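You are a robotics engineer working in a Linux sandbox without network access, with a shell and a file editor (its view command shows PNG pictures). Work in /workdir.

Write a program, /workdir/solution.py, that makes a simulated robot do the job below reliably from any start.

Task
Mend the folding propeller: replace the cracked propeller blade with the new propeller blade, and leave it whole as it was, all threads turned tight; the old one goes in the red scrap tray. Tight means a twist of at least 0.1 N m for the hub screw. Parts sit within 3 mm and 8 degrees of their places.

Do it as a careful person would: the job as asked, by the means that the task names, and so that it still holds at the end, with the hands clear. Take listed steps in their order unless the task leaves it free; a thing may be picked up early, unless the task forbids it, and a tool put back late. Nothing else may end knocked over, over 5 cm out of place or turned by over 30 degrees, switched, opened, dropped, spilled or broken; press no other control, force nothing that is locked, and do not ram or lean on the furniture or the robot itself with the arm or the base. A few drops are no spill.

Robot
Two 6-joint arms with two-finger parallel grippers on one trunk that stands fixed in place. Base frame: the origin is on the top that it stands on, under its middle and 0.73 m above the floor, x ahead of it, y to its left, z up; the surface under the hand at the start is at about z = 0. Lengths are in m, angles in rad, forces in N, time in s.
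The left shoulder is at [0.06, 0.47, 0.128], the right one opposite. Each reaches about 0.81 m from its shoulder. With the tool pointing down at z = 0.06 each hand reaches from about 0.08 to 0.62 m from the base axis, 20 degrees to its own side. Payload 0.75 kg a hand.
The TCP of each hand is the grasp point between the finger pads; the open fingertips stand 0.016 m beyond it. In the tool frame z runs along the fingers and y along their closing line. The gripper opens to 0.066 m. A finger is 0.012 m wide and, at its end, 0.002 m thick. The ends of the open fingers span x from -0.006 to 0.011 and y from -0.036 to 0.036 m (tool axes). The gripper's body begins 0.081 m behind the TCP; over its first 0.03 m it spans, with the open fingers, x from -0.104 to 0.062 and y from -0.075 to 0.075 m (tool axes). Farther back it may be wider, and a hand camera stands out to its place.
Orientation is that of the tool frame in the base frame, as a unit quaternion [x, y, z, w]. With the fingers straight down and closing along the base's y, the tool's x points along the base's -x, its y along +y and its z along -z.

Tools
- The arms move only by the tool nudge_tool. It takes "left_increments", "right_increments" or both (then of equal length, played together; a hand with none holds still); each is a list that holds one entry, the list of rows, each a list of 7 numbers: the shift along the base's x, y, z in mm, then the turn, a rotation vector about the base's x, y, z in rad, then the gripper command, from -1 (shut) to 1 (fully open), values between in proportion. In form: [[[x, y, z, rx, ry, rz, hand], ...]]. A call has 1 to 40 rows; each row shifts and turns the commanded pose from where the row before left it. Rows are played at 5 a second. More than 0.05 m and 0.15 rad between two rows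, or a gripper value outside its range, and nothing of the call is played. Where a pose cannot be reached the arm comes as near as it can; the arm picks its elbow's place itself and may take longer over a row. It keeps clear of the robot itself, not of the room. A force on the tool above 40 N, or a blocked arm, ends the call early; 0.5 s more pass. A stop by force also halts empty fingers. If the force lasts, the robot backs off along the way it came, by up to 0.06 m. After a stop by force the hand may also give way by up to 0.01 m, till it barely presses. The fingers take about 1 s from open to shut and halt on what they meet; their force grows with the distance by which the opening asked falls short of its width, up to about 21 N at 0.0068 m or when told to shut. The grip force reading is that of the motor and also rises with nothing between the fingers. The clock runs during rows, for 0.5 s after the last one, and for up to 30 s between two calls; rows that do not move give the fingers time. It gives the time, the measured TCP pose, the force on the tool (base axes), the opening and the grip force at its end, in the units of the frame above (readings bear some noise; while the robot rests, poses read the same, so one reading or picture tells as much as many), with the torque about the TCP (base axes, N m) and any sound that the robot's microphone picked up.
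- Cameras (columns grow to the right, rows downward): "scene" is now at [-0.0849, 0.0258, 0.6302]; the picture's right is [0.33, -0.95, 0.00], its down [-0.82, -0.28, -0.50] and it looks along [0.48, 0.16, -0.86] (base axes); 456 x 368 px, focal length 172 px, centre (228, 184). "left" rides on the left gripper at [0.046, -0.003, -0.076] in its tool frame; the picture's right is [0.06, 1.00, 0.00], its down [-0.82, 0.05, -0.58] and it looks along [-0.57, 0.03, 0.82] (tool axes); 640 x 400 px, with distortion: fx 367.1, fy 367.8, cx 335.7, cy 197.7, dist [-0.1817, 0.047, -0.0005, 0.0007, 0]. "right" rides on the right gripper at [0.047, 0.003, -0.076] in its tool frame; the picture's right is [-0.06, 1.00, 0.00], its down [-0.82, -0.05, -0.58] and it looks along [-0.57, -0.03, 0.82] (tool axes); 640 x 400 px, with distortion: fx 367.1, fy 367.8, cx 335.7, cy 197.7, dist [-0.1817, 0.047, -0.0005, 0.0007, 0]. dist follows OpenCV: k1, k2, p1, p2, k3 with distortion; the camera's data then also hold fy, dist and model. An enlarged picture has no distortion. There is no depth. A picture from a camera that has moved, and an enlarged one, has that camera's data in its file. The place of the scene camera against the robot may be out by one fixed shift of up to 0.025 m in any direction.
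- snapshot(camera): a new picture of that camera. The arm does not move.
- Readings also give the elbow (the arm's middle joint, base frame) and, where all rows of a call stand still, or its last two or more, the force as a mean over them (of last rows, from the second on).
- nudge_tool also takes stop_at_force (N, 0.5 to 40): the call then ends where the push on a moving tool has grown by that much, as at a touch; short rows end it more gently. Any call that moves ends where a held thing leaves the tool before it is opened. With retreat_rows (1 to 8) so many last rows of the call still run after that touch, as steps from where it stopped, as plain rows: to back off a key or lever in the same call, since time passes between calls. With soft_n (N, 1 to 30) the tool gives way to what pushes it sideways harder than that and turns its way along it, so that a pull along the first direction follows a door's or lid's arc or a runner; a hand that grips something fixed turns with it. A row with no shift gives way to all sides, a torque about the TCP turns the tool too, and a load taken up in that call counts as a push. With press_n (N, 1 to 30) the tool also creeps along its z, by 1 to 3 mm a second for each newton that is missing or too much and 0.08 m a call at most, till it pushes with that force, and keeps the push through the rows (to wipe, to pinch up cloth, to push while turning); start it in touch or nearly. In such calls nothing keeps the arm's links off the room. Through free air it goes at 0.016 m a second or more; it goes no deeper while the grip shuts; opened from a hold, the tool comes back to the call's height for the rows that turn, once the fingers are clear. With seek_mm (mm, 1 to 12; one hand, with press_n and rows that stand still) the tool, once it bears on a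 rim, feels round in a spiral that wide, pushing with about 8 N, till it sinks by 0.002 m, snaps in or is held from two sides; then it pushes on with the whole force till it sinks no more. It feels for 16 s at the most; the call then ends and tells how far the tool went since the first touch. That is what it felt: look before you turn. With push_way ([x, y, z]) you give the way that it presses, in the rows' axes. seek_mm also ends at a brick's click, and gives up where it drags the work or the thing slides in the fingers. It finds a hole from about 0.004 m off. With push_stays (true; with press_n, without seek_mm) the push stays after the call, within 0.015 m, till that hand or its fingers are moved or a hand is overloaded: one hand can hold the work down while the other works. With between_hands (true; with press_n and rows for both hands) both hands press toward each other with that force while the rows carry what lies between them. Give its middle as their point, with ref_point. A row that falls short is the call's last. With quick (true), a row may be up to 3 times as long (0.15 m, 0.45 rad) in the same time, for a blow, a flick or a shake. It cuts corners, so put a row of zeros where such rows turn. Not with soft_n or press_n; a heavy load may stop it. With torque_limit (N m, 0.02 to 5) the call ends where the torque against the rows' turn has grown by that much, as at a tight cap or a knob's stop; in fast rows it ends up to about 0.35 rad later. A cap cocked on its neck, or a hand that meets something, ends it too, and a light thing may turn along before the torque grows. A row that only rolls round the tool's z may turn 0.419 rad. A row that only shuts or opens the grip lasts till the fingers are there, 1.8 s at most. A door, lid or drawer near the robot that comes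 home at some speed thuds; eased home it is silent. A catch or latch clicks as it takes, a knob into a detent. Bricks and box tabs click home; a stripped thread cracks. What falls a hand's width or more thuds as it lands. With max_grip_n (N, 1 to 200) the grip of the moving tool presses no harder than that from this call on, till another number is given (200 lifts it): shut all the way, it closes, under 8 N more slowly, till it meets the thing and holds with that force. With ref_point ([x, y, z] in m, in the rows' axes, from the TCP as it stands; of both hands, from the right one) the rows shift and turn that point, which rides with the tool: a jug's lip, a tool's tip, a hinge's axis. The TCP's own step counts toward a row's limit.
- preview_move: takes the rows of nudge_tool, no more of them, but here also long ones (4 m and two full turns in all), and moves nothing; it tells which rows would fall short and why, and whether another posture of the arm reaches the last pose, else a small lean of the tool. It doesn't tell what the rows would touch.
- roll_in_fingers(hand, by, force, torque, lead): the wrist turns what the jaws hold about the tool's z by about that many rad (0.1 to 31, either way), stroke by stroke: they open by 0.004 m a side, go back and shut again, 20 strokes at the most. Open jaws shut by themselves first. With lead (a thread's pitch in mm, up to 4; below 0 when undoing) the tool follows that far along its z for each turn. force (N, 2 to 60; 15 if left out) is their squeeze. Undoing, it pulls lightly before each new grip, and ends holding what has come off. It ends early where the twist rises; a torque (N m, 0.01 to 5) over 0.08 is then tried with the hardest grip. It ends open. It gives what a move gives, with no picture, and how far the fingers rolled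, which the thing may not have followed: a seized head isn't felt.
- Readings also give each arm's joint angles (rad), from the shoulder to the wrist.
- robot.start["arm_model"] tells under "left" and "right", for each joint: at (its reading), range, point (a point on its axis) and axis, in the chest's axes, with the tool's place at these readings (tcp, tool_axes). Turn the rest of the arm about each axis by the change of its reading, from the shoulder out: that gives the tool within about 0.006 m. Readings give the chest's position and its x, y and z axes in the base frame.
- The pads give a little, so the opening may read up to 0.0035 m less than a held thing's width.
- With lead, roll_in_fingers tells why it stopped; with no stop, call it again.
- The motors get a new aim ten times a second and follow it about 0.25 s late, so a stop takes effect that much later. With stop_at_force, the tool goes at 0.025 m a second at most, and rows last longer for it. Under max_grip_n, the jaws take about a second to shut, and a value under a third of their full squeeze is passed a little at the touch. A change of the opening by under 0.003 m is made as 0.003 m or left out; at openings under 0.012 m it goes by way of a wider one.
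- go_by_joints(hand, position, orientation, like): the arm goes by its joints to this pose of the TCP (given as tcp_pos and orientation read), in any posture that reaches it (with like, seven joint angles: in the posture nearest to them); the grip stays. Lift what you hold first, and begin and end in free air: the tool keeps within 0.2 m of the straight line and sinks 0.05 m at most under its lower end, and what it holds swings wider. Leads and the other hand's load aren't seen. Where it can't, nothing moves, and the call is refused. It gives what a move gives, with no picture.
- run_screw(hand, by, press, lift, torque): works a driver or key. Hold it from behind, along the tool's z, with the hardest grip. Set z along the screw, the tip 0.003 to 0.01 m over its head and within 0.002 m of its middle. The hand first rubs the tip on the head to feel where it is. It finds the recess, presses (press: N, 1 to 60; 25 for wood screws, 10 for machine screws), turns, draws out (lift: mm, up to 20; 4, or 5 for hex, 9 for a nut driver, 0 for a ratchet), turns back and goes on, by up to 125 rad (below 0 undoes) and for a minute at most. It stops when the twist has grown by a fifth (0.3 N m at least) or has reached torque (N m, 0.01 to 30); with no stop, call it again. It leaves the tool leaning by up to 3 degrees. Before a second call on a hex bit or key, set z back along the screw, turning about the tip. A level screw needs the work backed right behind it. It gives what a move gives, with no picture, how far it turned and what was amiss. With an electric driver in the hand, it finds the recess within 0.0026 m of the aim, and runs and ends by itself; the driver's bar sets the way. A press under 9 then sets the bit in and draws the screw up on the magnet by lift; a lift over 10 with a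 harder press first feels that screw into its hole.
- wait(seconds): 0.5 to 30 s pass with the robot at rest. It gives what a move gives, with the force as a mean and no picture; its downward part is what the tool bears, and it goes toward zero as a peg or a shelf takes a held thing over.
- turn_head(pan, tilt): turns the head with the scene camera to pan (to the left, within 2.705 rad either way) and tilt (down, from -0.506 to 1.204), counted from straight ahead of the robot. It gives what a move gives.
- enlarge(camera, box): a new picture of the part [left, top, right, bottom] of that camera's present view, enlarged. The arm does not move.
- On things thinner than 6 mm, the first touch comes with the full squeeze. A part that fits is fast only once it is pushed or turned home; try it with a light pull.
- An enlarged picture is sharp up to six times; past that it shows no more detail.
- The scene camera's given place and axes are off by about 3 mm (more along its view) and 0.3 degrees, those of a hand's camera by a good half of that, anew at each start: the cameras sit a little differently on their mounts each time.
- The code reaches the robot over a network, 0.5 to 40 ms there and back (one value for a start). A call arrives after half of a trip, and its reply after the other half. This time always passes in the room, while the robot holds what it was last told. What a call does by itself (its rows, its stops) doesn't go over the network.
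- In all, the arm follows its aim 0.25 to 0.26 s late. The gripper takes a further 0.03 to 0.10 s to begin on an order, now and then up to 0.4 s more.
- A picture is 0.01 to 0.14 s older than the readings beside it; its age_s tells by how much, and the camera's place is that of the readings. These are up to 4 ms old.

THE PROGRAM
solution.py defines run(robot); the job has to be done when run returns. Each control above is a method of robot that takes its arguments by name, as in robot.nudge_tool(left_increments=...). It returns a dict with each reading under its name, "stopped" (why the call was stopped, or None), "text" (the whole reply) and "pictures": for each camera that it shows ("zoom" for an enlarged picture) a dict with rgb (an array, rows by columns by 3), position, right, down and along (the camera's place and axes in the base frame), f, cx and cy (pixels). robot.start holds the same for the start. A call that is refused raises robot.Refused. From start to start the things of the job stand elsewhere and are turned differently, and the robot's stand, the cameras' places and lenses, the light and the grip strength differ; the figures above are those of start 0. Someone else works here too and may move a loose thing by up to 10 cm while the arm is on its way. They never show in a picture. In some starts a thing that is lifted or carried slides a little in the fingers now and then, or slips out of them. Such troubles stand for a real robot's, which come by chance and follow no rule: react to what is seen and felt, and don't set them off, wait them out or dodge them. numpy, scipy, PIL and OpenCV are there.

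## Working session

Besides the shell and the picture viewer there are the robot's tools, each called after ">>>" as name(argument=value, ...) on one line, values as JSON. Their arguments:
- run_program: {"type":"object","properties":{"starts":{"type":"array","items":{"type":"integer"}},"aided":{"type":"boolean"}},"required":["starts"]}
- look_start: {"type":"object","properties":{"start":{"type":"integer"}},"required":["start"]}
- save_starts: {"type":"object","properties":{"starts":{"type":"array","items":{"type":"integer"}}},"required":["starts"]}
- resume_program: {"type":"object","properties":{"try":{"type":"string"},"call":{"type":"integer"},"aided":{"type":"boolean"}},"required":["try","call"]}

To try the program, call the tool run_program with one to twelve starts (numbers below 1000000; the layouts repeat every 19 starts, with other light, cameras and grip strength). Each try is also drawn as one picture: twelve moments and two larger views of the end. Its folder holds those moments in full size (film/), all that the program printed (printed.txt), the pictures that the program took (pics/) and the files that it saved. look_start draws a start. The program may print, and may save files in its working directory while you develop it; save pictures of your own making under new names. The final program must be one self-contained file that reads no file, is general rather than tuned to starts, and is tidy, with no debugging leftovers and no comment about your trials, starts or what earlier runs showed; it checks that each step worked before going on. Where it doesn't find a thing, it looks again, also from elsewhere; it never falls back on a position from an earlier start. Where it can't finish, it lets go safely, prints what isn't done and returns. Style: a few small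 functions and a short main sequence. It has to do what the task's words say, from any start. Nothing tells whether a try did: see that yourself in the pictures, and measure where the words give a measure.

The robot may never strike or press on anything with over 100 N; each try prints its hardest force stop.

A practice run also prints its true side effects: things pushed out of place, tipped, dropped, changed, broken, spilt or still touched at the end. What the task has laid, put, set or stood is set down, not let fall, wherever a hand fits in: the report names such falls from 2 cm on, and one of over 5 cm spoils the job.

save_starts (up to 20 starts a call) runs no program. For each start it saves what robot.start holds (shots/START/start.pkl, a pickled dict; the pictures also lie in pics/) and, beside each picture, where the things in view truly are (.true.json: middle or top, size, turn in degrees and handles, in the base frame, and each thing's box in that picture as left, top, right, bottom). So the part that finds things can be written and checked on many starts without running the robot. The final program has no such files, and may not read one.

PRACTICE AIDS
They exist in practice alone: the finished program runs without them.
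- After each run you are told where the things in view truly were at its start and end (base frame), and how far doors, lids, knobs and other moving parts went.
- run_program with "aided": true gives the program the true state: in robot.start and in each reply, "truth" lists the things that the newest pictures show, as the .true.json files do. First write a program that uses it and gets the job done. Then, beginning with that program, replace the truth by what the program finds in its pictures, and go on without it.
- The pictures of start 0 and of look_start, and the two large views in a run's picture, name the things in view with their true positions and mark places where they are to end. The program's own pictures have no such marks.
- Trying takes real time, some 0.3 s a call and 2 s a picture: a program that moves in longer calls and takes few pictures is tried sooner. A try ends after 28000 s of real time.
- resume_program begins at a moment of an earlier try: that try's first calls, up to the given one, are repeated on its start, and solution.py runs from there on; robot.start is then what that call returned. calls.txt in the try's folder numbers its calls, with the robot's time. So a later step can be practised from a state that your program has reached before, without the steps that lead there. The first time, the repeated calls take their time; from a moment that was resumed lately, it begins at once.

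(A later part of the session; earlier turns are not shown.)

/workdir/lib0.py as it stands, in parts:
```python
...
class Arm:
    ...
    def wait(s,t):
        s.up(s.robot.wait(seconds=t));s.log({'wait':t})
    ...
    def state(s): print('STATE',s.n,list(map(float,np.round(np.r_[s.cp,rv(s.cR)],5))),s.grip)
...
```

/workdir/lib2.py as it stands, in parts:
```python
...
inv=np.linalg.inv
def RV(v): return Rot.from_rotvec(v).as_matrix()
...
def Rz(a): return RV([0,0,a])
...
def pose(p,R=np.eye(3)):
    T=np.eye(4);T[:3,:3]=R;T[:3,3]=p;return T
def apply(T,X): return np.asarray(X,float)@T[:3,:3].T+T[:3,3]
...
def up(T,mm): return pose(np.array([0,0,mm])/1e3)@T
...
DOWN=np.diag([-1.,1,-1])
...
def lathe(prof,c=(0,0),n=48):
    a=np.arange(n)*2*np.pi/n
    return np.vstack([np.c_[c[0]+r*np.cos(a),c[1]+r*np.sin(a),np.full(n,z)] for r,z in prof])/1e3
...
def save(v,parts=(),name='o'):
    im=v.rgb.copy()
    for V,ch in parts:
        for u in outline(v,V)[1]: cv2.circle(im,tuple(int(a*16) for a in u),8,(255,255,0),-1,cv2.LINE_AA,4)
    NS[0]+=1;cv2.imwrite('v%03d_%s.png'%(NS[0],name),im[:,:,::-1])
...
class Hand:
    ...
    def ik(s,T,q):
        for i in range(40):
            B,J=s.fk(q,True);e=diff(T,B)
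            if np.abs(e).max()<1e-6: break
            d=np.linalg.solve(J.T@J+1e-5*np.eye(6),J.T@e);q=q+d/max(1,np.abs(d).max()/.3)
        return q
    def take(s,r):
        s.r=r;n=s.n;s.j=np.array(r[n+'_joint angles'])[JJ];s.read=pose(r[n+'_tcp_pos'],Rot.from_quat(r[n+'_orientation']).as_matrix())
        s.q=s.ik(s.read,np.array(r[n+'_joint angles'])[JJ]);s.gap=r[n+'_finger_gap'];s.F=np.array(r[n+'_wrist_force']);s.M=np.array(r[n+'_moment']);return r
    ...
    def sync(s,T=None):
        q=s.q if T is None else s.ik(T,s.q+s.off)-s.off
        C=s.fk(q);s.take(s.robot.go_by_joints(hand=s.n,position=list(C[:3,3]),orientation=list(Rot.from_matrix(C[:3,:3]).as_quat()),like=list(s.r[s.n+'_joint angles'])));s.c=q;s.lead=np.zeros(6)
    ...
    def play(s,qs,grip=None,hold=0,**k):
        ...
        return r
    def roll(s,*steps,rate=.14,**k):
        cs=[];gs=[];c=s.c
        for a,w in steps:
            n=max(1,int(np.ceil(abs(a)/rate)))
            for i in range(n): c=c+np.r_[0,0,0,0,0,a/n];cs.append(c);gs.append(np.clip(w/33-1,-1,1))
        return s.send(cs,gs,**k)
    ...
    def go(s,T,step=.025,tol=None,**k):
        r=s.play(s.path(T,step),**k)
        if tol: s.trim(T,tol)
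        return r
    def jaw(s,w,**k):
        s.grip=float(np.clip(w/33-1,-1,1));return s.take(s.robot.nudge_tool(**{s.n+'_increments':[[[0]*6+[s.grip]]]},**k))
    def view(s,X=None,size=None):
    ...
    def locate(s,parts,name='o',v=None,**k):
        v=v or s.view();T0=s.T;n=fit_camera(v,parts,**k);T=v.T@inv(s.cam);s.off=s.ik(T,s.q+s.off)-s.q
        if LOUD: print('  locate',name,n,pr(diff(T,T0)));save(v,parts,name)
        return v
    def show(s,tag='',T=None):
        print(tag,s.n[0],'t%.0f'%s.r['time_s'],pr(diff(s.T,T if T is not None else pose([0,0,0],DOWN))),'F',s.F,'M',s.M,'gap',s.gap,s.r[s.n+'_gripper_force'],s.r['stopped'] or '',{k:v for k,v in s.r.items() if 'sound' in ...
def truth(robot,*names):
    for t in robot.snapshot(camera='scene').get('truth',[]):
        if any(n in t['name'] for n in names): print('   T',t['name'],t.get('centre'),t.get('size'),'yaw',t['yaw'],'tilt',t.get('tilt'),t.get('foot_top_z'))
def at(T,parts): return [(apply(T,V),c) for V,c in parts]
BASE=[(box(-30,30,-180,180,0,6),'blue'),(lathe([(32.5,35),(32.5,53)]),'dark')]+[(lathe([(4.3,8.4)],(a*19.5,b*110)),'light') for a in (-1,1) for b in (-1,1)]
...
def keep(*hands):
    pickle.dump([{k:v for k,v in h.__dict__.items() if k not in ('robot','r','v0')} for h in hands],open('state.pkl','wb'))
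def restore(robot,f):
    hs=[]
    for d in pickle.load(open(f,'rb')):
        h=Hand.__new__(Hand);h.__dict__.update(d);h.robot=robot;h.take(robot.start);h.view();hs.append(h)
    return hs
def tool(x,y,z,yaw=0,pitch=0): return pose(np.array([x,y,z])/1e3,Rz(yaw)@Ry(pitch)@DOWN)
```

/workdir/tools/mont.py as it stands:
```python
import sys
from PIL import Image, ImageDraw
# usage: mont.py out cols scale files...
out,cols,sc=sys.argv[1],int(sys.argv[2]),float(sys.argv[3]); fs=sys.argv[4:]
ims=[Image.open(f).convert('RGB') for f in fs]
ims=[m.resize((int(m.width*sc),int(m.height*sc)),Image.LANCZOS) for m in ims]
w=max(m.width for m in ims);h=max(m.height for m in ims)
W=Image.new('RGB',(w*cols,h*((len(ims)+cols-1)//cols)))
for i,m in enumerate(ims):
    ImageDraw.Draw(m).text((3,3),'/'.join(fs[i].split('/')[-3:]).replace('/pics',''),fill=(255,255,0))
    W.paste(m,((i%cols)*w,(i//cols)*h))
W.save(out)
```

View /tmp/m.png

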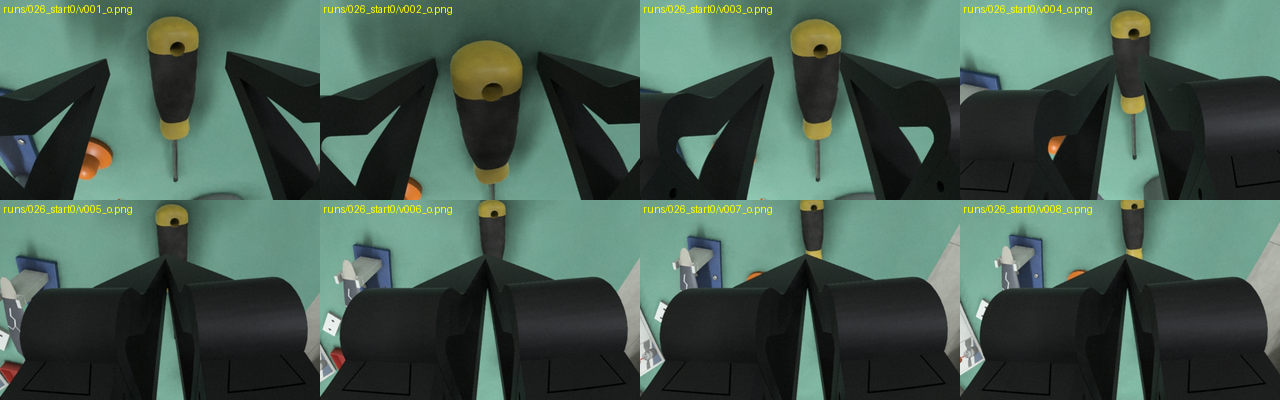

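```bash
cd /workdir && sed -n '186,194p' runs/026_start0/calls.txt
cat > e.py <<'E'
def run(robot):
    L,R=restore(robot,'/workdir/runs/026_start0/state.pkl')
    D=pose([.115,-.178,0],Rz(np.radians(106)))
    T=D@tool(-72,-2,25,0)
    R.go(T,tol=2);R.jaw(44);R.show('at',T)
    R.jaw(0,max_grip_n=3)
    for i in range(3): R.jaw(0);R.show('shut',T)
    save(R.view())
    for i in range(5):
        R.go(up(T,40*(i+1)),step=.008);R.show('up',T);truth(robot,'driver');save(R.view())
    for i in range(3):
        robot.wait(seconds=5);truth(robot,'driver')
    save(R.view())
E
cat lib2.py e.py > solution.py
```

```text
186 128.2 s snapshot
187 129.8 s nudge_tool
188 135.3 s nudge_tool
189 136.0 s nudge_tool
190 136.1 s snapshot
191 137.8 s nudge_tool
192 137.8 s snapshot
193 137.9 s snapshot
194 139.4 s nudge_tool
```

>>> resume_program(try="runs/026_start0", call=187, aided=true)

```text
start 0: the program ran to its end; ended at 165 s after 35 calls; force stops 0; side effects: none; picture: runs/027_start0/film.png
truly, at the start (base frame, m): propeller blade middle [0.305, 0.096, 0.067], turned 90.0 degrees; propeller blade middle [0.125, 0.093, 0.005], turned -66.0 degrees; hub plate middle [0.305, 0.0, 0.08], turned -90.0 degrees; spinner cap middle [0.305, 0.0, 0.094], turned -90.0 degrees; cracked propeller blade middle [0.305, -0.096, 0.067], turned -90.0 degrees; scrap top [0.42, 0.22, 0.004], turned -90.0 degrees; red scrap tray middle [0.42, 0.22, 0.011], turned -90.0 degrees; screw block middle [0.43, 0.017, 0.004], turned -120.0 degrees; propeller leaflet middle [0.589, 0.02, 0.133], turned -89.0 degrees; cross screwdriver middle [0.115, -0.178, 0.015], turned 106.0 degrees; gimbal yoke middle [0.57, -0.33, 0.033], turned -92.0 degrees; camera lens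 middle [0.41, 0.455, 0.015], turned -90.0 degrees; lens cap middle [0.225, 0.455, 0.006], turned -90.0 degrees
truly, at the end (base frame, m): propeller blade middle [0.305, 0.096, 0.067], turned 90.0 degrees; propeller blade middle [0.125, 0.093, 0.005], turned -66.0 degrees; hub plate middle [0.305, 0.0, 0.08], turned -90.0 degrees; hub screw middle [0.305, 0.018, 0.073], turned -90.0 degrees; hub screw middle [0.305, -0.018, 0.073], turned -90.0 degrees; spinner cap middle [0.2, -0.109, 0.018], turned -89.0 degrees; cracked propeller blade middle [0.305, -0.096, 0.067], turned -90.0 degrees; scrap top [0.42, 0.22, 0.004], turned -90.0 degrees; cross screwdriver middle [0.113, -0.179, 0.015], turned 110.0 degrees; lens cap middle [0.225, 0.455, 0.006], turned -90.0 degrees; red scrap tray middle [0.42, 0.22, 0.011], turned -90.0 degrees; camera lens middle [0.41, 0.455, 0.015], turned -90.0 degrees; large silver thumb nut middle [0.225, 0.53, 0.007], turned -90.0 degrees; survey camera middle [0.41, 0.565, 0.022], turned -90.0 degrees; pan motor middle [0.225, 0.605, 0.01], turned -90.0 degrees; screw block middle [0.43, 0.017, 0.004], turned -120.0 degrees
at r t135 [-0.4  0.3 -1.  -0.3  0.1  0.2] F [-1.  -5.6 -0.7] M [ 0.34 -0.16  0.08] gap 0.0439 0.0  
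shut r t138 [-0.6 -0.1 -1.1 -0.6  0.2  0.4] F [ 0.5 -2.1  1.7] M [-0.37  0.18 -0.03] gap 0.0315 2.4  
shut r t138 [-0.5 -0.  -1.  -0.6  0.2  0.4] F [-0.3 -1.7  1.8] M [-0.36  0.17 -0.02] gap 0.0315 2.5  
shut r t139 [-0.5 -0.  -1.  -0.6  0.2  0.4] F [ 1.  -1.3  1.9] M [-0.34  0.19 -0.02] gap 0.0315 3.2  
STOP stopped in row 5 (right hand): the held thing left the tool; the commanded pose is now the measured one
up r t141 [-1.3 -2.5 26.4  0.3  0.1  0.4] F [-1.9 -2.7 -1.9] M [ 0.35 -0.2   0.05] gap 0.0069 0.0 stopped in row 5 (right hand): the held thing left the tool; the commanded pose is now the measured one 
   T cross screwdriver [0.113, -0.179, 0.015] [0.204, 0.034, 0.031] yaw 110.0 tilt 0 [0.0, 0.031]
up r t143 [-0.9 -4.7 73.7 -0.7  0.2 -0.1] F [ 1.7  1.3 -8.1] M [0.34 0.04 0.01] gap 0.0 0.6  
   T cross screwdriver [0.113, -0.179, 0.015] [0.204, 0.034, 0.031] yaw 110.0 tilt 0 [0.0, 0.031]
up r t145 [ -0.2  -1.8 119.4  -0.1  -0.1   0.1] F [ 0.   0.5 -7.7] M [ 0.34 -0.17  0.04] gap 0.0 0.5  
   T cross screwdriver [0.113, -0.179, 0.015] [0.204, 0.034, 0.031] yaw 110.0 tilt 0 [0.0, 0.031]
up r t147 [ -0.6  -2.3 160.3   0.3  -0.4  -0.3] F [ 0.2  0.6 -6.6] M [ 0.31 -0.19  0.02] gap 0.0 0.7  
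   T cross screwdriver [0.113, -0.179, 0.015] [0.204, 0.034, 0.031] yaw 110.0 tilt 0 [0.0, 0.031]
up r t149 [ -0.9  -1.5 199.8   0.2  -0.1  -0. ] F [-0.7 -3.5 -6.8] M [ 0.3  -0.15  0.01] gap 0.0 0.7  
   T cross screwdriver [0.113, -0.179, 0.015] [0.204, 0.034, 0.031] yaw 110.0 tilt 0 [0.0, 0.031]
   T cross screwdriver [0.113, -0.179, 0.015] [0.204, 0.034, 0.031] yaw 110.0 tilt 0 [0.0, 0.031]
   T cross screwdriver [0.113, -0.179, 0.015] [0.204, 0.034, 0.031] yaw 110.0 tilt 0 [0.0, 0.031]
   T cross screwdriver [0.113, -0.179, 0.015] [0.204, 0.034, 0.031] yaw 110.0 tilt 0 [0.0, 0.031]
```

```bash
cd /workdir && python tools/mont.py /tmp/m.png 4 0.5 runs/027_start0/v00*.png
```

```text
(no output)
```

View /tmp/m.png

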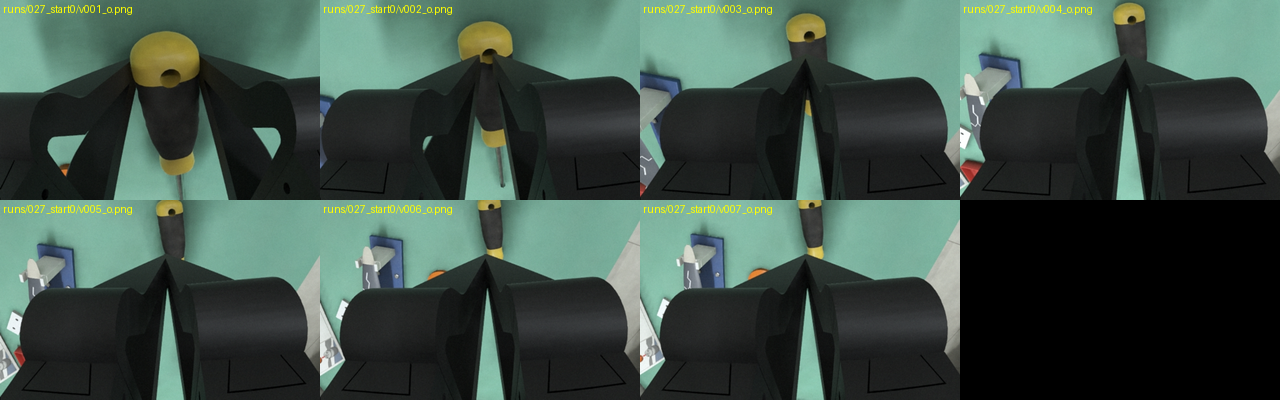

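```bash
cd /workdir && cat > e.py <<'E'
def run(robot):
    L,R=restore(robot,'/workdir/runs/026_start0/state.pkl')
    D=pose([.115,-.178,0],Rz(np.radians(106)))
    T=D@tool(-74,-2,22,0)
    R.go(T,tol=2);R.jaw(44);R.show('at',T)
    R.jaw(0);R.show('shut',T);save(R.view())
    R.go(up(T,60),step=.008);R.show('up',T);truth(robot,'driver');save(R.view())
    z=60
    for n in (14,10,8,6,5,4):
        R.jaw(0,max_grip_n=n);robot.wait(seconds=2);z+=22;R.go(up(T,z),step=.008);R.show('n%d'%n,T);truth(robot,'driver');save(R.view())
E
cat lib2.py e.py > solution.py
```

```text
(no output)
```

>>> resume_program(try="runs/026_start0", call=187, aided=true)

```text
start 0: the program ran to its end; ended at 165 s after 40 calls; force stops 0; side effects: none; picture: runs/028_start0/film.png
truly, at the start (base frame, m): propeller blade middle [0.305, 0.096, 0.067], turned 90.0 degrees; propeller blade middle [0.125, 0.093, 0.005], turned -66.0 degrees; hub plate middle [0.305, 0.0, 0.08], turned -90.0 degrees; spinner cap middle [0.305, 0.0, 0.094], turned -90.0 degrees; cracked propeller blade middle [0.305, -0.096, 0.067], turned -90.0 degrees; scrap top [0.42, 0.22, 0.004], turned -90.0 degrees; red scrap tray middle [0.42, 0.22, 0.011], turned -90.0 degrees; screw block middle [0.43, 0.017, 0.004], turned -120.0 degrees; propeller leaflet middle [0.589, 0.02, 0.133], turned -89.0 degrees; cross screwdriver middle [0.115, -0.178, 0.015], turned 106.0 degrees; gimbal yoke middle [0.57, -0.33, 0.033], turned -92.0 degrees; camera lens middle [0.41, 0.455, 0.015], turned -90.0 degrees; lens cap middle [0.225, 0.455, 0.006], turned -90.0 degrees
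truly, at the end (base frame, m): propeller blade middle [0.305, 0.096, 0.067], turned 90.0 degrees; propeller blade middle [0.125, 0.093, 0.005], turned -66.0 degrees; hub plate middle [0.305, 0.0, 0.08], turned -90.0 degrees; hub screw middle [0.305, 0.018, 0.073], turned -90.0 degrees; hub screw middle [0.305, -0.018, 0.073], turned -90.0 degrees; spinner cap middle [0.2, -0.109, 0.018], turned -89.0 degrees; cracked propeller blade middle [0.305, -0.096, 0.067], turned -90.0 degrees; scrap top [0.42, 0.22, 0.004], turned -90.0 degrees; cross screwdriver middle [0.051, -0.259, 0.013], turned 72.0 degrees; lens cap middle [0.225, 0.455, 0.006], turned -90.0 degrees; red scrap tray middle [0.42, 0.22, 0.011], turned -90.0 degrees; camera lens middle [0.41, 0.455, 0.015], turned -90.0 degrees; large silver thumb nut middle [0.225, 0.53, 0.007], turned -90.0 degrees; survey camera middle [0.41, 0.565, 0.022], turned -90.0 degrees; pan motor middle [0.225, 0.605, 0.01], turned -90.0 degrees; screw block middle [0.43, 0.017, 0.004], turned -120.0 degrees
at r t132 [ 0.8 -1.1 -1.  -0.2  0.1 -0.4] F [-1.3 -7.5 -0.1] M [ 0.22  0.01 -0.05] gap 0.0439 0.0  
shut r t133 [-0.4 -0.3 -0.9  0.   0.4  0.1] F [-2.2 -4.5  3.6] M [-0.24 -0.03  0.07] gap 0.0278 21.3  
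up r t136 [-0.8 -2.8 60.1  0.1 -0.4  0. ] F [-0.3 -0.1 -9.3] M [ 0.3  -0.14  0.  ] gap 0.0278 21.7  
   T cross screwdriver [0.117, -0.177, 0.075] [0.204, 0.034, 0.031] yaw 108.0 tilt 3 [0.058, 0.092]
n14 r t140 [-0.4  0.2 81.4 -0.1  0.1  0.2] F [-0.6  0.8 -9.7] M [ 0.28 -0.2   0.04] gap 0.0281 12.8  
   T cross screwdriver [0.117, -0.175, 0.096] [0.204, 0.034, 0.031] yaw 108.0 tilt 3 [0.079, 0.112]
n10 r t145 [  0.4  -0.4 102.8   0.   -0.1   0.1] F [ 1.   1.1 -8.8] M [ 0.28 -0.09  0.01] gap 0.0281 10.7  
   T cross screwdriver [0.119, -0.175, 0.117] [0.204, 0.034, 0.031] yaw 108.0 tilt 3 [0.1, 0.133]
n8 r t150 [ -1.   -1.  124.6  -0.2   0.   -0.3] F [ 1.5  0.7 -8.5] M [ 0.34 -0.05  0.01] gap 0.0281 8.3  
   T cross screwdriver [0.118, -0.175, 0.138] [0.204, 0.034, 0.031] yaw 107.0 tilt 4 [0.121, 0.155]
n6 r t155 [  0.9   0.3 146.2  -0.   -0.1  -0. ] F [-0.8  1.3 -8.9] M [ 0.26 -0.25  0.02] gap 0.0281 6.5  
   T cross screwdriver [0.12, -0.174, 0.159] [0.204, 0.034, 0.031] yaw 107.0 tilt 4 [0.141, 0.177]
n5 r t159 [  0.2  -0.4 169.   -0.   -0.   -0. ] F [ 1.5  1.2 -8.8] M [ 0.26 -0.19  0.06] gap 0.0278 6.3  
   T cross screwdriver [0.119, -0.174, 0.181] [0.204, 0.034, 0.031] yaw 108.0 tilt 4 [0.163, 0.199]
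n4 r t165 [ -0.   -1.7 187.2  -0.8   0.3   0.1] F [-0.1 -1.2 -7.2] M [0.35 0.01 0.02] gap 0.0 3.3  
   T cross screwdriver [0.051, -0.259, 0.013] [0.204, 0.034, 0.031] yaw 72.0 tilt 79 [-0.012, 0.038]
```

```bash
cd /workdir && python tools/mont.py /tmp/m.png 4 0.5 runs/028_start0/v00*.png
```

```text
(no output)
```

View /tmp/m.png

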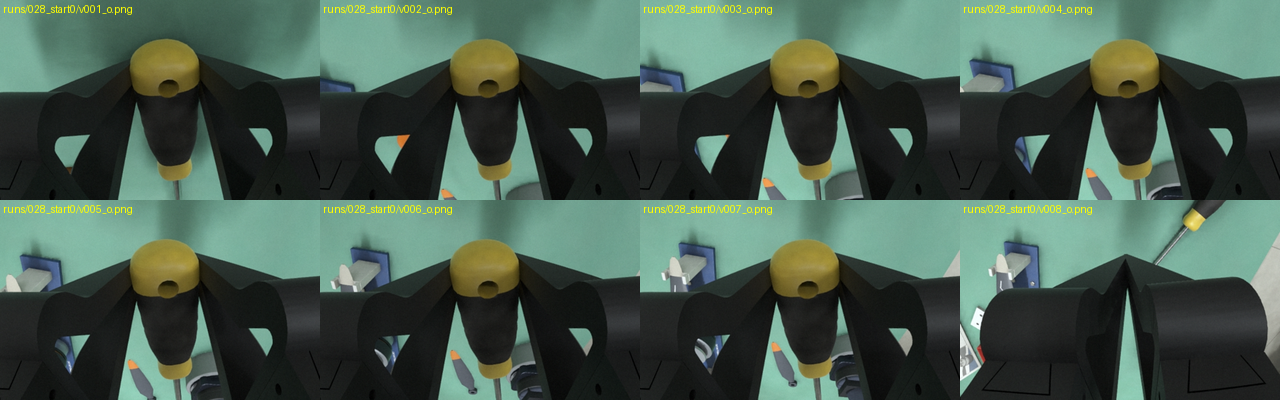

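```bash
cd /workdir
ls runs/028_start0/film; python - <<'E'
from PIL import Image
im=Image.open('/workdir/runs/028_start0/film.png');print(im.size)
w,h=im.size
im.crop((0,int(h*.55),w,h)).save('/tmp/m.png')
E
```

```text
00_128s.png
01_136s.png
02_136s.png
03_136s.png
04_141s.png
05_145s.png
06_150s.png
07_155s.png
08_159s.png
09_159s.png
10_165s.png
11_165s.png
(1280, 1000)
```

View /tmp/m.png

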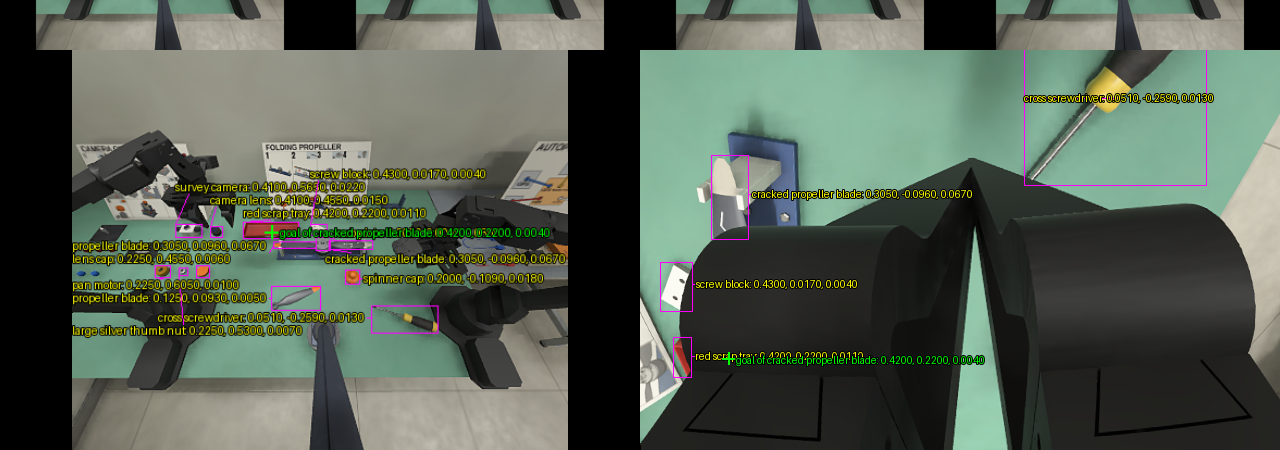

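```bash
cd /workdir && python - <<'E'
s=open('lib2.py').read()
s=s.replace("    def roll(s,","""    def follow(s,Ts,**k):
        q=s.q+s.off;qs=[]
        for T in Ts: q=s.ik(T,q);qs.append(q)
        return s.play([s.q+a-qs[0] for a in qs[1:]],**k)
    def roll(s,""")
open('lib2.py','w').write(s)
E
cat > e.py <<'E'
def run(robot):
    L,R=restore(robot,'/workdir/runs/026_start0/state.pkl')
    D=pose([.115,-.178,0],Rz(np.radians(106)))
    T=D@tool(-72,-2,20,0)
    R.go(T,tol=2);R.jaw(44);R.jaw(0);R.show('shut',T)
    R.go(up(T,240));truth(robot,'driver')
    def P(p,z): return tool(150,-190,z,-.26,p)@pose([0,0,-.008])
    R.go(P(1.57,230),tol=3);R.go(P(1.57,185),tol=2,step=.01);R.show('over',P(1.57,174));truth(robot,'driver');save(R.view())
    keep(L,R)
    R.jaw(0,max_grip_n=12)
    R.follow([P(1.57,z) for z in np.linspace(185,160,6)]);R.show('down',P(1.57,174));truth(robot,'driver')
    ps=np.linspace(1.57,0,7)
    for a,b in zip(ps,ps[1:]):
        R.follow([P(p,160) for p in np.linspace(a,b,7)]);R.show('p%.1f'%b,P(b,174));truth(robot,'driver');save(R.view())
    R.jaw(0,max_grip_n=200);R.go(up(R.T,30));truth(robot,'driver');save(R.view())
E
cat lib2.py e.py > solution.py
```

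```text
(no output)
```

>>> resume_program(try="runs/026_start0", call=187, aided=true)

```text
start 0: the program ran to its end; ended at 161 s after 39 calls; force stops 1, the hardest at 40 N; side effects: pr driver is still touched; picture: runs/029_start0/film.png
truly, at the start (base frame, m): propeller blade middle [0.305, 0.096, 0.067], turned 90.0 degrees; propeller blade middle [0.125, 0.093, 0.005], turned -66.0 degrees; hub plate middle [0.305, 0.0, 0.08], turned -90.0 degrees; spinner cap middle [0.305, 0.0, 0.094], turned -90.0 degrees; cracked propeller blade middle [0.305, -0.096, 0.067], turned -90.0 degrees; scrap top [0.42, 0.22, 0.004], turned -90.0 degrees; red scrap tray middle [0.42, 0.22, 0.011], turned -90.0 degrees; screw block middle [0.43, 0.017, 0.004], turned -120.0 degrees; propeller leaflet middle [0.589, 0.02, 0.133], turned -89.0 degrees; cross screwdriver middle [0.115, -0.178, 0.015], turned 106.0 degrees; gimbal yoke middle [0.57, -0.33, 0.033], turned -92.0 degrees; camera lens middle [0.41, 0.455, 0.015], turned -90.0 degrees; lens cap middle [0.225, 0.455, 0.006], turned -90.0 degrees
truly, at the end (base frame, m): propeller blade middle [0.305, 0.096, 0.067], turned 90.0 degrees; propeller blade middle [0.125, 0.093, 0.005], turned -66.0 degrees; hub plate middle [0.305, 0.0, 0.08], turned -90.0 degrees; hub screw middle [0.305, 0.018, 0.073], turned -90.0 degrees; hub screw middle [0.305, -0.018, 0.073], turned -90.0 degrees; spinner cap middle [0.2, -0.109, 0.018], turned -89.0 degrees; cracked propeller blade middle [0.305, -0.096, 0.067], turned -90.0 degrees; scrap top [0.42, 0.22, 0.004], turned -90.0 degrees; cross screwdriver middle [0.22, -0.222, 0.204], turned -16.0 degrees; lens cap middle [0.225, 0.455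, 0.006], turned -90.0 degrees; red scrap tray middle [0.42, 0.22, 0.011], turned -90.0 degrees; camera lens middle [0.41, 0.455, 0.015], turned -90.0 degrees; large silver thumb nut middle [0.225, 0.53, 0.007], turned -90.0 degrees; survey camera middle [0.41, 0.565, 0.022], turned -90.0 degrees; pan motor middle [0.225, 0.605, 0.01], turned -90.0 degrees; screw block middle [0.43, 0.017, 0.004], turned -120.0 degrees
shut r t134 [-0.   0.   0.1  0.4  0.1 -0. ] F [-2.1 -6.   0.6] M [ 0.02 -0.11  0.13] gap 0.0306 21.4  
   T cross screwdriver [0.116, -0.177, 0.251] [0.204, 0.034, 0.031] yaw 109.0 tilt 1 [0.234, 0.268]
over r t145 [-0.7 -0.  11.1  0.1 -0.2  0.1] F [2.1 2.2 3.3] M [0.1  0.35 0.14] gap 0.0306 21.2  
   T cross screwdriver [0.154, -0.193, 0.102] [0.204, 0.034, 0.031] yaw 70.0 tilt 90 [0.0, 0.205]
STOP stopped in row 5 (right hand): the force on the tool passed its limit at 40 N (the readings are from after the
down r t148 [ 3.2  2.5  9.   2.8  1.  -1.4] F [ 0.4 -1.   1.1] M [-0.12 -0.14 -0.04] gap 0.0308 12.9 stopped in row 5 (right hand): the force on the tool passed its limit at 40 N (the readings are from after the stop); the commanded pose is now the measured one 
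   T cross screwdriver [0.156, -0.192, 0.102] [0.204, 0.034, 0.031] yaw 147.0 tilt 91 [0.0, 0.204]
p1.3 r t150 [-0.6  2.4 11.5  3.3  0.9 -0.6] F [ 0.9 -1.1 -7.1] M [0.12 0.36 0.16] gap 0.0306 13.1  
   T cross screwdriver [0.173, -0.196, 0.107] [0.204, 0.034, 0.031] yaw -11.0 tilt 76 [0.004, 0.21]
p1.0 r t151 [-3.3  2.9 11.6  2.9  1.3 -0.2] F [ 2.   0.  -6.8] M [0.   0.36 0.19] gap 0.0306 13.3  
   T cross screwdriver [0.189, -0.201, 0.115] [0.204, 0.034, 0.031] yaw -13.0 tilt 61 [0.018, 0.212]
p0.8 r t153 [-6.8  2.  11.1  2.6  1.5 -0.1] F [ 2.6  0.7 -5.8] M [-0.07  0.35  0.22] gap 0.0306 13.0  
   T cross screwdriver [0.202, -0.207, 0.127] [0.204, 0.034, 0.031] yaw -14.0 tilt 46 [0.043, 0.212]
p0.5 r t155 [-9.   0.9 10.7  2.5  2.  -0.4] F [ 3.7  3.8 -3.8] M [-0.14  0.34  0.18] gap 0.0306 12.7  
   T cross screwdriver [0.212, -0.212, 0.143] [0.204, 0.034, 0.031] yaw -15.0 tilt 32 [0.076, 0.21]
p0.3 r t157 [-11.5  -0.8   7.2   1.6   2.4  -0.4] F [ 6.2 10.2  3.2] M [-0.2   0.34  0.07] gap 0.0306 13.3  
   T cross screwdriver [0.218, -0.216, 0.159] [0.204, 0.034, 0.031] yaw -15.0 tilt 17 [0.114, 0.204]
p0.0 r t159 [-12.   -3.9   5.5   1.2   2.7  -1.1] F [ 3.5 11.   3.4] M [-0.33  0.27 -0.01] gap 0.0306 12.9  
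   T cross screwdriver [0.22, -0.221, 0.178] [0.204, 0.034, 0.031] yaw -16.0 tilt 3 [0.158, 0.198]
   T cross screwdriver [0.22, -0.222, 0.204] [0.204, 0.034, 0.031] yaw -16.0 tilt 2 [0.185, 0.224]
```

```bash
cd /workdir && python tools/mont.py /tmp/m.png 4 0.5 runs/029_start0/v00*.png
```

```text
(no output)
```

View /tmp/m.png

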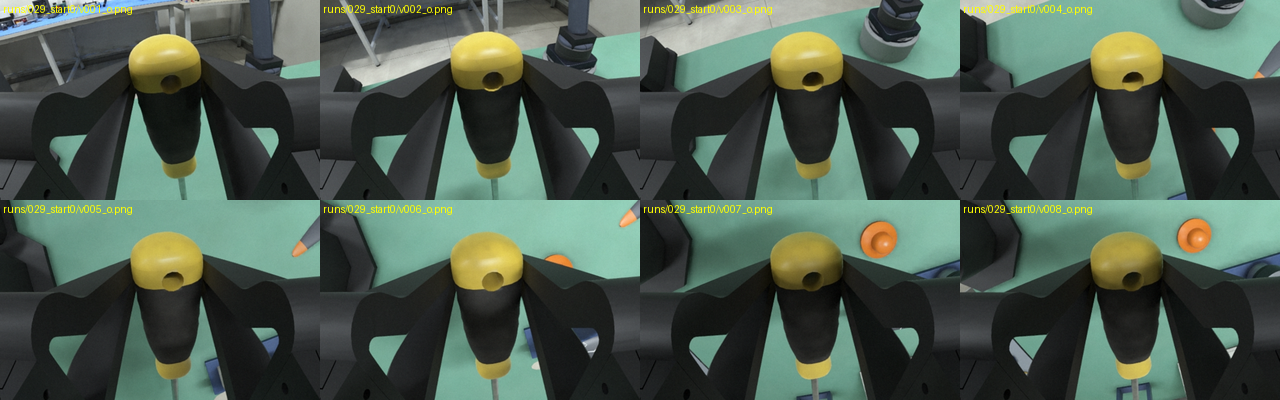

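```bash
cd /workdir
grep -n " 14[4-7]\.[0-9] s" runs/029_start0/calls.txt
cat > e.py <<'E'
def run(robot):
    L,R=restore(robot,'/workdir/runs/029_start0/state.pkl')
    def P(p,z): return tool(150,-190,z,-.26,p)@pose([0,0,-.008])
    k=dict(press_n=5,push_way=[0,0,-1])
    R.play([R.q]*5,**k);R.show('down',P(1.57,174));truth(robot,'driver')
    ps=np.linspace(1.57,0,7)
    for a,b in zip(ps,ps[1:]):
        R.follow([P(p,160) for p in np.linspace(a,b,11)],**k);R.show('p%.1f'%b,P(b,174));truth(robot,'driver');save(R.view())
    R.go(up(R.T,40));truth(robot,'driver');save(R.view())
E
cat lib2.py e.py > solution.py
```

```text
198:198 144.0 s nudge_tool
199:199 144.7 s nudge_tool
200:200 144.8 s snapshot
201:201 144.8 s snapshot
202:202 146.0 s nudge_tool
203:203 147.8 s nudge_tool
204:204 147.8 s snapshot
```

>>> resume_program(try="runs/029_start0", call=201, aided=true)

```text
start 0: the program ran to its end; ended at 163 s after 25 calls; force stops 0; side effects: pr driver is still touched; picture: runs/030_start0/film.png
truly, at the start (base frame, m): propeller blade middle [0.305, 0.096, 0.067], turned 90.0 degrees; propeller blade middle [0.125, 0.093, 0.005], turned -66.0 degrees; hub plate middle [0.305, 0.0, 0.08], turned -90.0 degrees; spinner cap middle [0.305, 0.0, 0.094], turned -90.0 degrees; cracked propeller blade middle [0.305, -0.096, 0.067], turned -90.0 degrees; scrap top [0.42, 0.22, 0.004], turned -90.0 degrees; red scrap tray middle [0.42, 0.22, 0.011], turned -90.0 degrees; screw block middle [0.43, 0.017, 0.004], turned -120.0 degrees; propeller leaflet middle [0.589, 0.02, 0.133], turned -89.0 degrees; cross screwdriver middle [0.115, -0.178, 0.015], turned 106.0 degrees; gimbal yoke middle [0.57, -0.33, 0.033], turned -92.0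 degrees; camera lens middle [0.41, 0.455, 0.015], turned -90.0 degrees; lens cap middle [0.225, 0.455, 0.006], turned -90.0 degrees
truly, at the end (base frame, m): propeller blade middle [0.305, 0.096, 0.067], turned 90.0 degrees; propeller blade middle [0.125, 0.093, 0.005], turned -66.0 degrees; hub plate middle [0.305, 0.0, 0.08], turned -90.0 degrees; hub screw middle [0.305, 0.018, 0.073], turned -90.0 degrees; hub screw middle [0.305, -0.018, 0.073], turned -90.0 degrees; spinner cap middle [0.2, -0.109, 0.018], turned -89.0 degrees; cracked propeller blade middle [0.305, -0.096, 0.067], turned -90.0 degrees; scrap top [0.42, 0.22, 0.004], turned -90.0 degrees; cross screwdriver middle [0.154, -0.203, 0.135], turned 74.0 degrees; lens cap middle [0.225, 0.455, 0.006], turned -90.0 degrees; red scrap tray middle [0.42, 0.22, 0.011], turned -90.0 degrees; camera lens middle [0.41, 0.455, 0.015], turned -90.0 degrees; large silver thumb nut middle [0.225, 0.53, 0.007], turned -90.0 degrees; survey camera middle [0.41, 0.565, 0.022], turned -90.0 degrees; pan motor middle [0.225, 0.605, 0.01], turned -90.0 degrees; screw block middle [0.43, 0.017, 0.004], turned -120.0 degrees
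down r t146 [-0.4  0.2 10.6  0.1  0.1 -0.1] F [ 1.1 -0.4  8.5] M [-0.13 -0.09  0.03] gap 0.0306 21.3  
   T cross screwdriver [0.155, -0.193, 0.102] [0.204, 0.034, 0.031] yaw 73.0 tilt 90 [0.0, 0.205]
p1.3 r t149 [-3.8  0.6 10.   0.1  1.2 -1.3] F [-2.6 -4.6  9.3] M [-0.13  0.6   0.24] gap 0.0306 21.0  
   T cross screwdriver [0.153, -0.193, 0.102] [0.204, 0.034, 0.031] yaw 54.0 tilt 89 [-0.001, 0.205]
p1.0 r t152 [-7.   1.4  9.2  0.9  1.  -2.3] F [-0.2 -2.3 10.9] M [-0.22  0.62  0.24] gap 0.0306 20.6  
   T cross screwdriver [0.153, -0.193, 0.102] [0.204, 0.034, 0.031] yaw 42.0 tilt 89 [-0.001, 0.205]
p0.8 r t154 [-9.4  1.6  8.5  2.   1.  -2.8] F [ 1.1 -0.3  9.6] M [-0.14  0.59  0.22] gap 0.0304 20.5  
   T cross screwdriver [0.152, -0.193, 0.102] [0.204, 0.034, 0.031] yaw 39.0 tilt 89 [-0.001, 0.205]
p0.5 r t157 [-9.8  1.2  6.6  2.6  0.8 -3.4] F [ 6.   4.  12.2] M [-0.4   0.58  0.19] gap 0.0301 20.8  
   T cross screwdriver [0.153, -0.194, 0.102] [0.204, 0.034, 0.031] yaw 50.0 tilt 89 [-0.001, 0.205]
p0.3 r t159 [-11.1  -1.5   4.9   3.4   0.9  -3.4] F [3.7 7.6 9.6] M [-0.04  0.39  0.13] gap 0.0301 21.0  
   T cross screwdriver [0.153, -0.196, 0.102] [0.204, 0.034, 0.031] yaw 61.0 tilt 89 [-0.001, 0.205]
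p0.0 r t162 [-10.4  -3.8   2.9   3.7   1.2  -4.1] F [2.4 7.3 9.7] M [-0.16  0.37 -0.01] gap 0.0299 20.9  
   T cross screwdriver [0.154, -0.197, 0.102] [0.204, 0.034, 0.031] yaw 75.0 tilt 90 [-0.001, 0.205]
   T cross screwdriver [0.154, -0.203, 0.134] [0.204, 0.034, 0.031] yaw 74.0 tilt 90 [0.032, 0.237]
```

```bash
cd /workdir && python tools/mont.py /tmp/m.png 4 0.5 runs/030_start0/v00*.png
```

```text
(no output)
```

View /tmp/m.png

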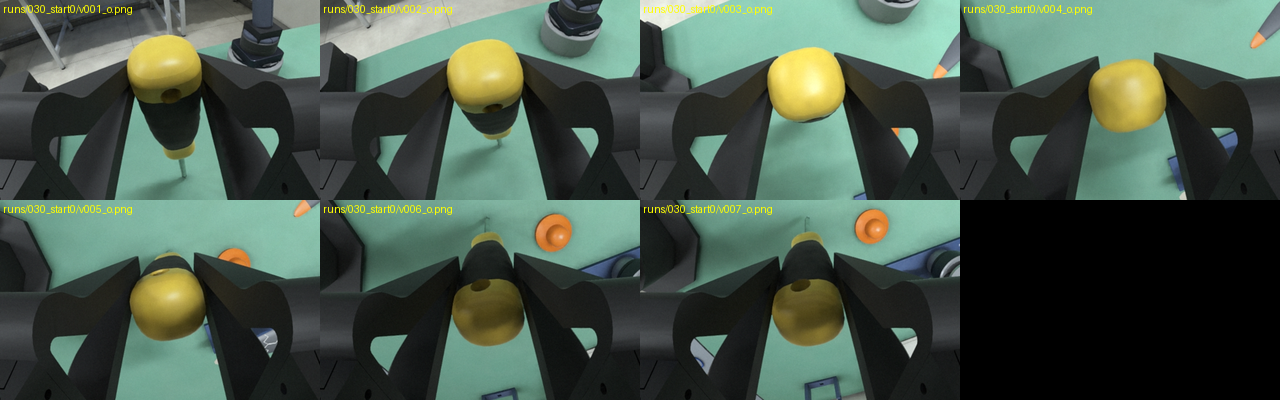

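```bash
cd /workdir
tail -3 runs/030_start0/calls.txt
cat > e.py <<'E'
def run(robot):
    L,R=restore(robot,'/workdir/runs/029_start0/state.pkl')
    R.sync(tool(150,-190,300,-.26));R.show('s')
    tip=np.array([0,0,.177]);save(R.view(apply(R.T,tip),50))
    H=pose([.305,0,0]);M=at(H,BASE+[(lathe([(27,72),(27,76)]),'solid')])
    def S(y,z,yaw,lean):
        return pose(apply(H,[0,y/1e3,z/1e3]),RV(np.array([-.88,.47,0])*-lean)@Rz(yaw)@DOWN)@pose(-tip)
    for yaw in (0,1.0):
        T=S(-18,112,yaw,-.12);R.go(T);R.show('over',T);print(R.j);v=R.locate(M);save(v,M);R.show('over',T);save(R.view(apply(R.T,tip),50))
    keep(L,R)
E
cat lib2.py e.py > solution.py; python - <<'E'
import numpy as np
from scipy.spatial.transform import Rotation as Rot
print(Rot.from_rotvec(np.array([-.88,.47,0])*.12).apply([0,0,1]))
E
```

```text
224 162.9 s nudge_tool
225 162.9 s snapshot
226 162.9 s snapshot
[0.05626537 0.10534793 0.99284239]
```

```bash
cd /workdir && sed -i 's/yaw,-.12)/yaw,.12)/' e.py && cat lib2.py e.py > solution.py
```

```text
(no output)
```

>>> resume_program(try="runs/030_start0", call=226, aided=true)

```text
start 0: the program ran to its end; ended at 170 s after 10 calls; force stops 0; side effects: pr driver is still touched; picture: runs/031_start0/film.png
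truly, at the start (base frame, m): propeller blade middle [0.305, 0.096, 0.067], turned 90.0 degrees; propeller blade middle [0.125, 0.093, 0.005], turned -66.0 degrees; hub plate middle [0.305, 0.0, 0.08], turned -90.0 degrees; spinner cap middle [0.305, 0.0, 0.094], turned -90.0 degrees; cracked propeller blade middle [0.305, -0.096, 0.067], turned -90.0 degrees; scrap top [0.42, 0.22, 0.004], turned -90.0 degrees; red scrap tray middle [0.42, 0.22, 0.011], turned -90.0 degrees; screw block middle [0.43, 0.017, 0.004], turned -120.0 degrees; propeller leaflet middle [0.589, 0.02, 0.133], turned -89.0 degrees; cross screwdriver middle [0.115, -0.178, 0.015], turned 106.0 degrees; gimbal yoke middle [0.57, -0.33, 0.033], turned -92.0 degrees; camera lens middle [0.41, 0.455, 0.015], turned -90.0 degrees; lens cap middle [0.225, 0.455, 0.006], turned -90.0 degrees
truly, at the end (base frame, m): propeller blade middle [0.305, 0.096, 0.067], turned 90.0 degrees; propeller blade middle [0.125, 0.093, 0.005], turned -66.0 degrees; hub plate middle [0.305, 0.0, 0.08], turned -90.0 degrees; hub screw middle [0.305, 0.018, 0.073], turned -90.0 degrees; hub screw middle [0.305, -0.018, 0.073], turned -90.0 degrees; spinner cap middle [0.2, -0.109, 0.018], turned -89.0 degrees; cracked propeller blade middle [0.305, -0.096, 0.067], turned -90.0 degrees; scrap top [0.42, 0.22, 0.004], turned -90.0 degrees; cross screwdriver middle [0.302, -0.02, 0.207], turned 59.0 degrees; lens cap middle [0.225, 0.455, 0.006], turned -90.0 degrees; screw block middle [0.43, 0.017, 0.004], turned -120.0 degrees; red scrap tray middle [0.42, 0.22, 0.011], turned -90.0 degrees; camera lens middle [0.41, 0.455, 0.015], turned -90.0 degrees; propeller leaflet middle [0.589, 0.02, 0.133], turned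 -89.0 degrees; large silver thumb nut middle [0.225, 0.53, 0.007], turned -90.0 degrees; survey camera middle [0.41, 0.565, 0.022], turned -90.0 degrees
s r t164 [ 148.3 -190.8  293.9   -0.6    0.5  -14.9] F [-2.5 -8.8 -9.1] M [ 0.31  0.02 -0.01] gap 0.0299 21.3  
over r t167 [ 2.1  0.5 -7.3 -0.9  0.4 -0.2] F [ -9.1 -18.5 -12.2] M [ 0.22 -0.2  -0.07] gap 0.0299 20.7  
[ 1.107  0.489  0.688 -0.038  1.796  1.089]
over r t167 [ 5.5  0.4 -6.5 -0.7  0.1 -0.5] F [ -9.1 -18.5 -12.2] M [ 0.22 -0.2  -0.07] gap 0.0299 20.7  
over r t170 [-0.9  0.4 -4.7 -1.   0.3  0.1] F [-0.4 -1.6 -7.9] M [ 0.29 -0.21 -0.03] gap 0.0299 21.0  
[ 1.117  0.483  0.691 -0.037  1.806  0.089]
over r t170 [-0.7  1.9 -4.1 -0.9  0.5  0.1] F [-0.4 -1.6 -7.9] M [ 0.29 -0.21 -0.03] gap 0.0299 21.0
```

```bash
cd /workdir && python tools/mont.py /tmp/m.png 3 0.7 runs/031_start0/v00*.png
```

```text
(no output)
```

View /tmp/m.png

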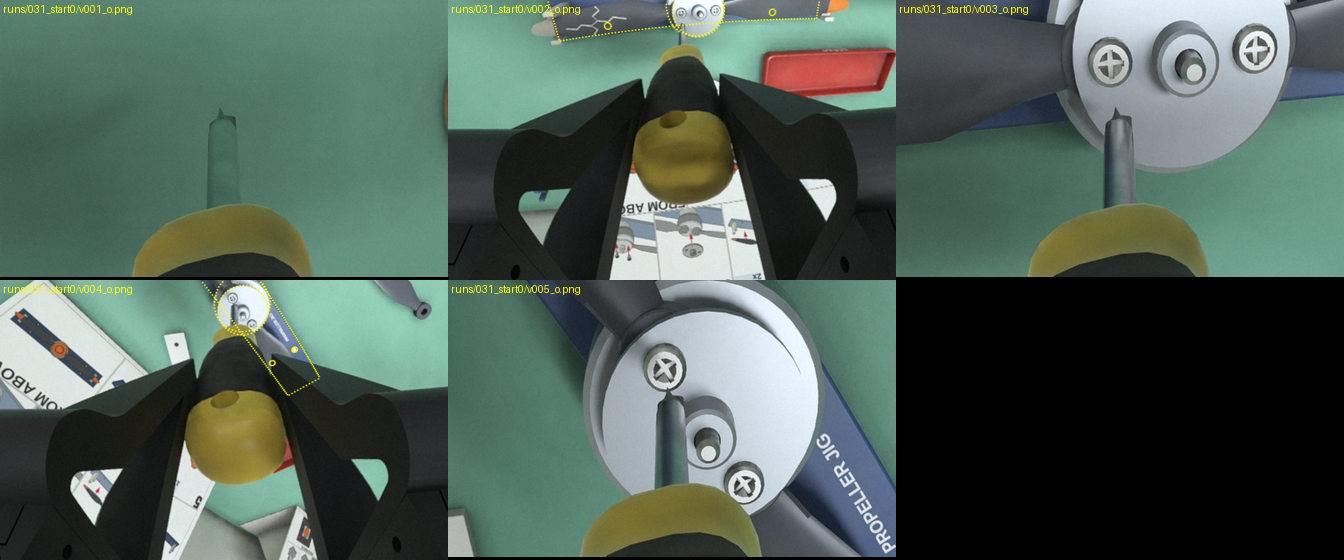

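```bash
cd /workdir && tail -1 runs/031_start0/calls.txt; cat > e.py <<'E'
def run(robot):
    L,R=restore(robot,'/workdir/runs/031_start0/state.pkl')
    def yaw(): return [t['yaw'] for t in robot.snapshot(camera='right')['truth'] if t['name']=='hub screw']
    aim=np.array([0,0,.177]);v=R.view(apply(R.T,aim),50)
    C=inv(R.T)@v.T;d=C[:3,:3]@np.r_[(np.array([314.5,155])-v.c)/v.f,1];tip=C[:3,3]+d*(.177-C[2,3])/d[2];print('tip',tip)
    H=pose([.305,0,0]);M=at(H,BASE+[(lathe([(27,72),(27,76)]),'solid')])
    def S(y,z,yaw,lean):
        return pose(apply(H,[0,y/1e3,z/1e3]),RV(np.array([-.88,.47,0])*-lean)@Rz(yaw)@DOWN)@pose(-tip)
    T=S(-18,92,1.,.06);R.go(T,tol=1);R.locate(M);T=S(-18,86,1.,.06);R.go(T,tol=1);R.show('over',T);print(R.j);save(R.view(apply(R.T,aim),30))
    keep(L,R)
    for tq in (.05,.08,.1,.13,.16,.2):
        r=R.take(robot.run_screw(hand='right',by=3,press=10,torque=tq));R.show('run',T);print(tq,r['text'].split('head pan')[1][20:],yaw());save(R.view(apply(R.T,aim),30))
E
cat lib2.py e.py > solution.py
```

```text
236 169.7 s enlarge
```

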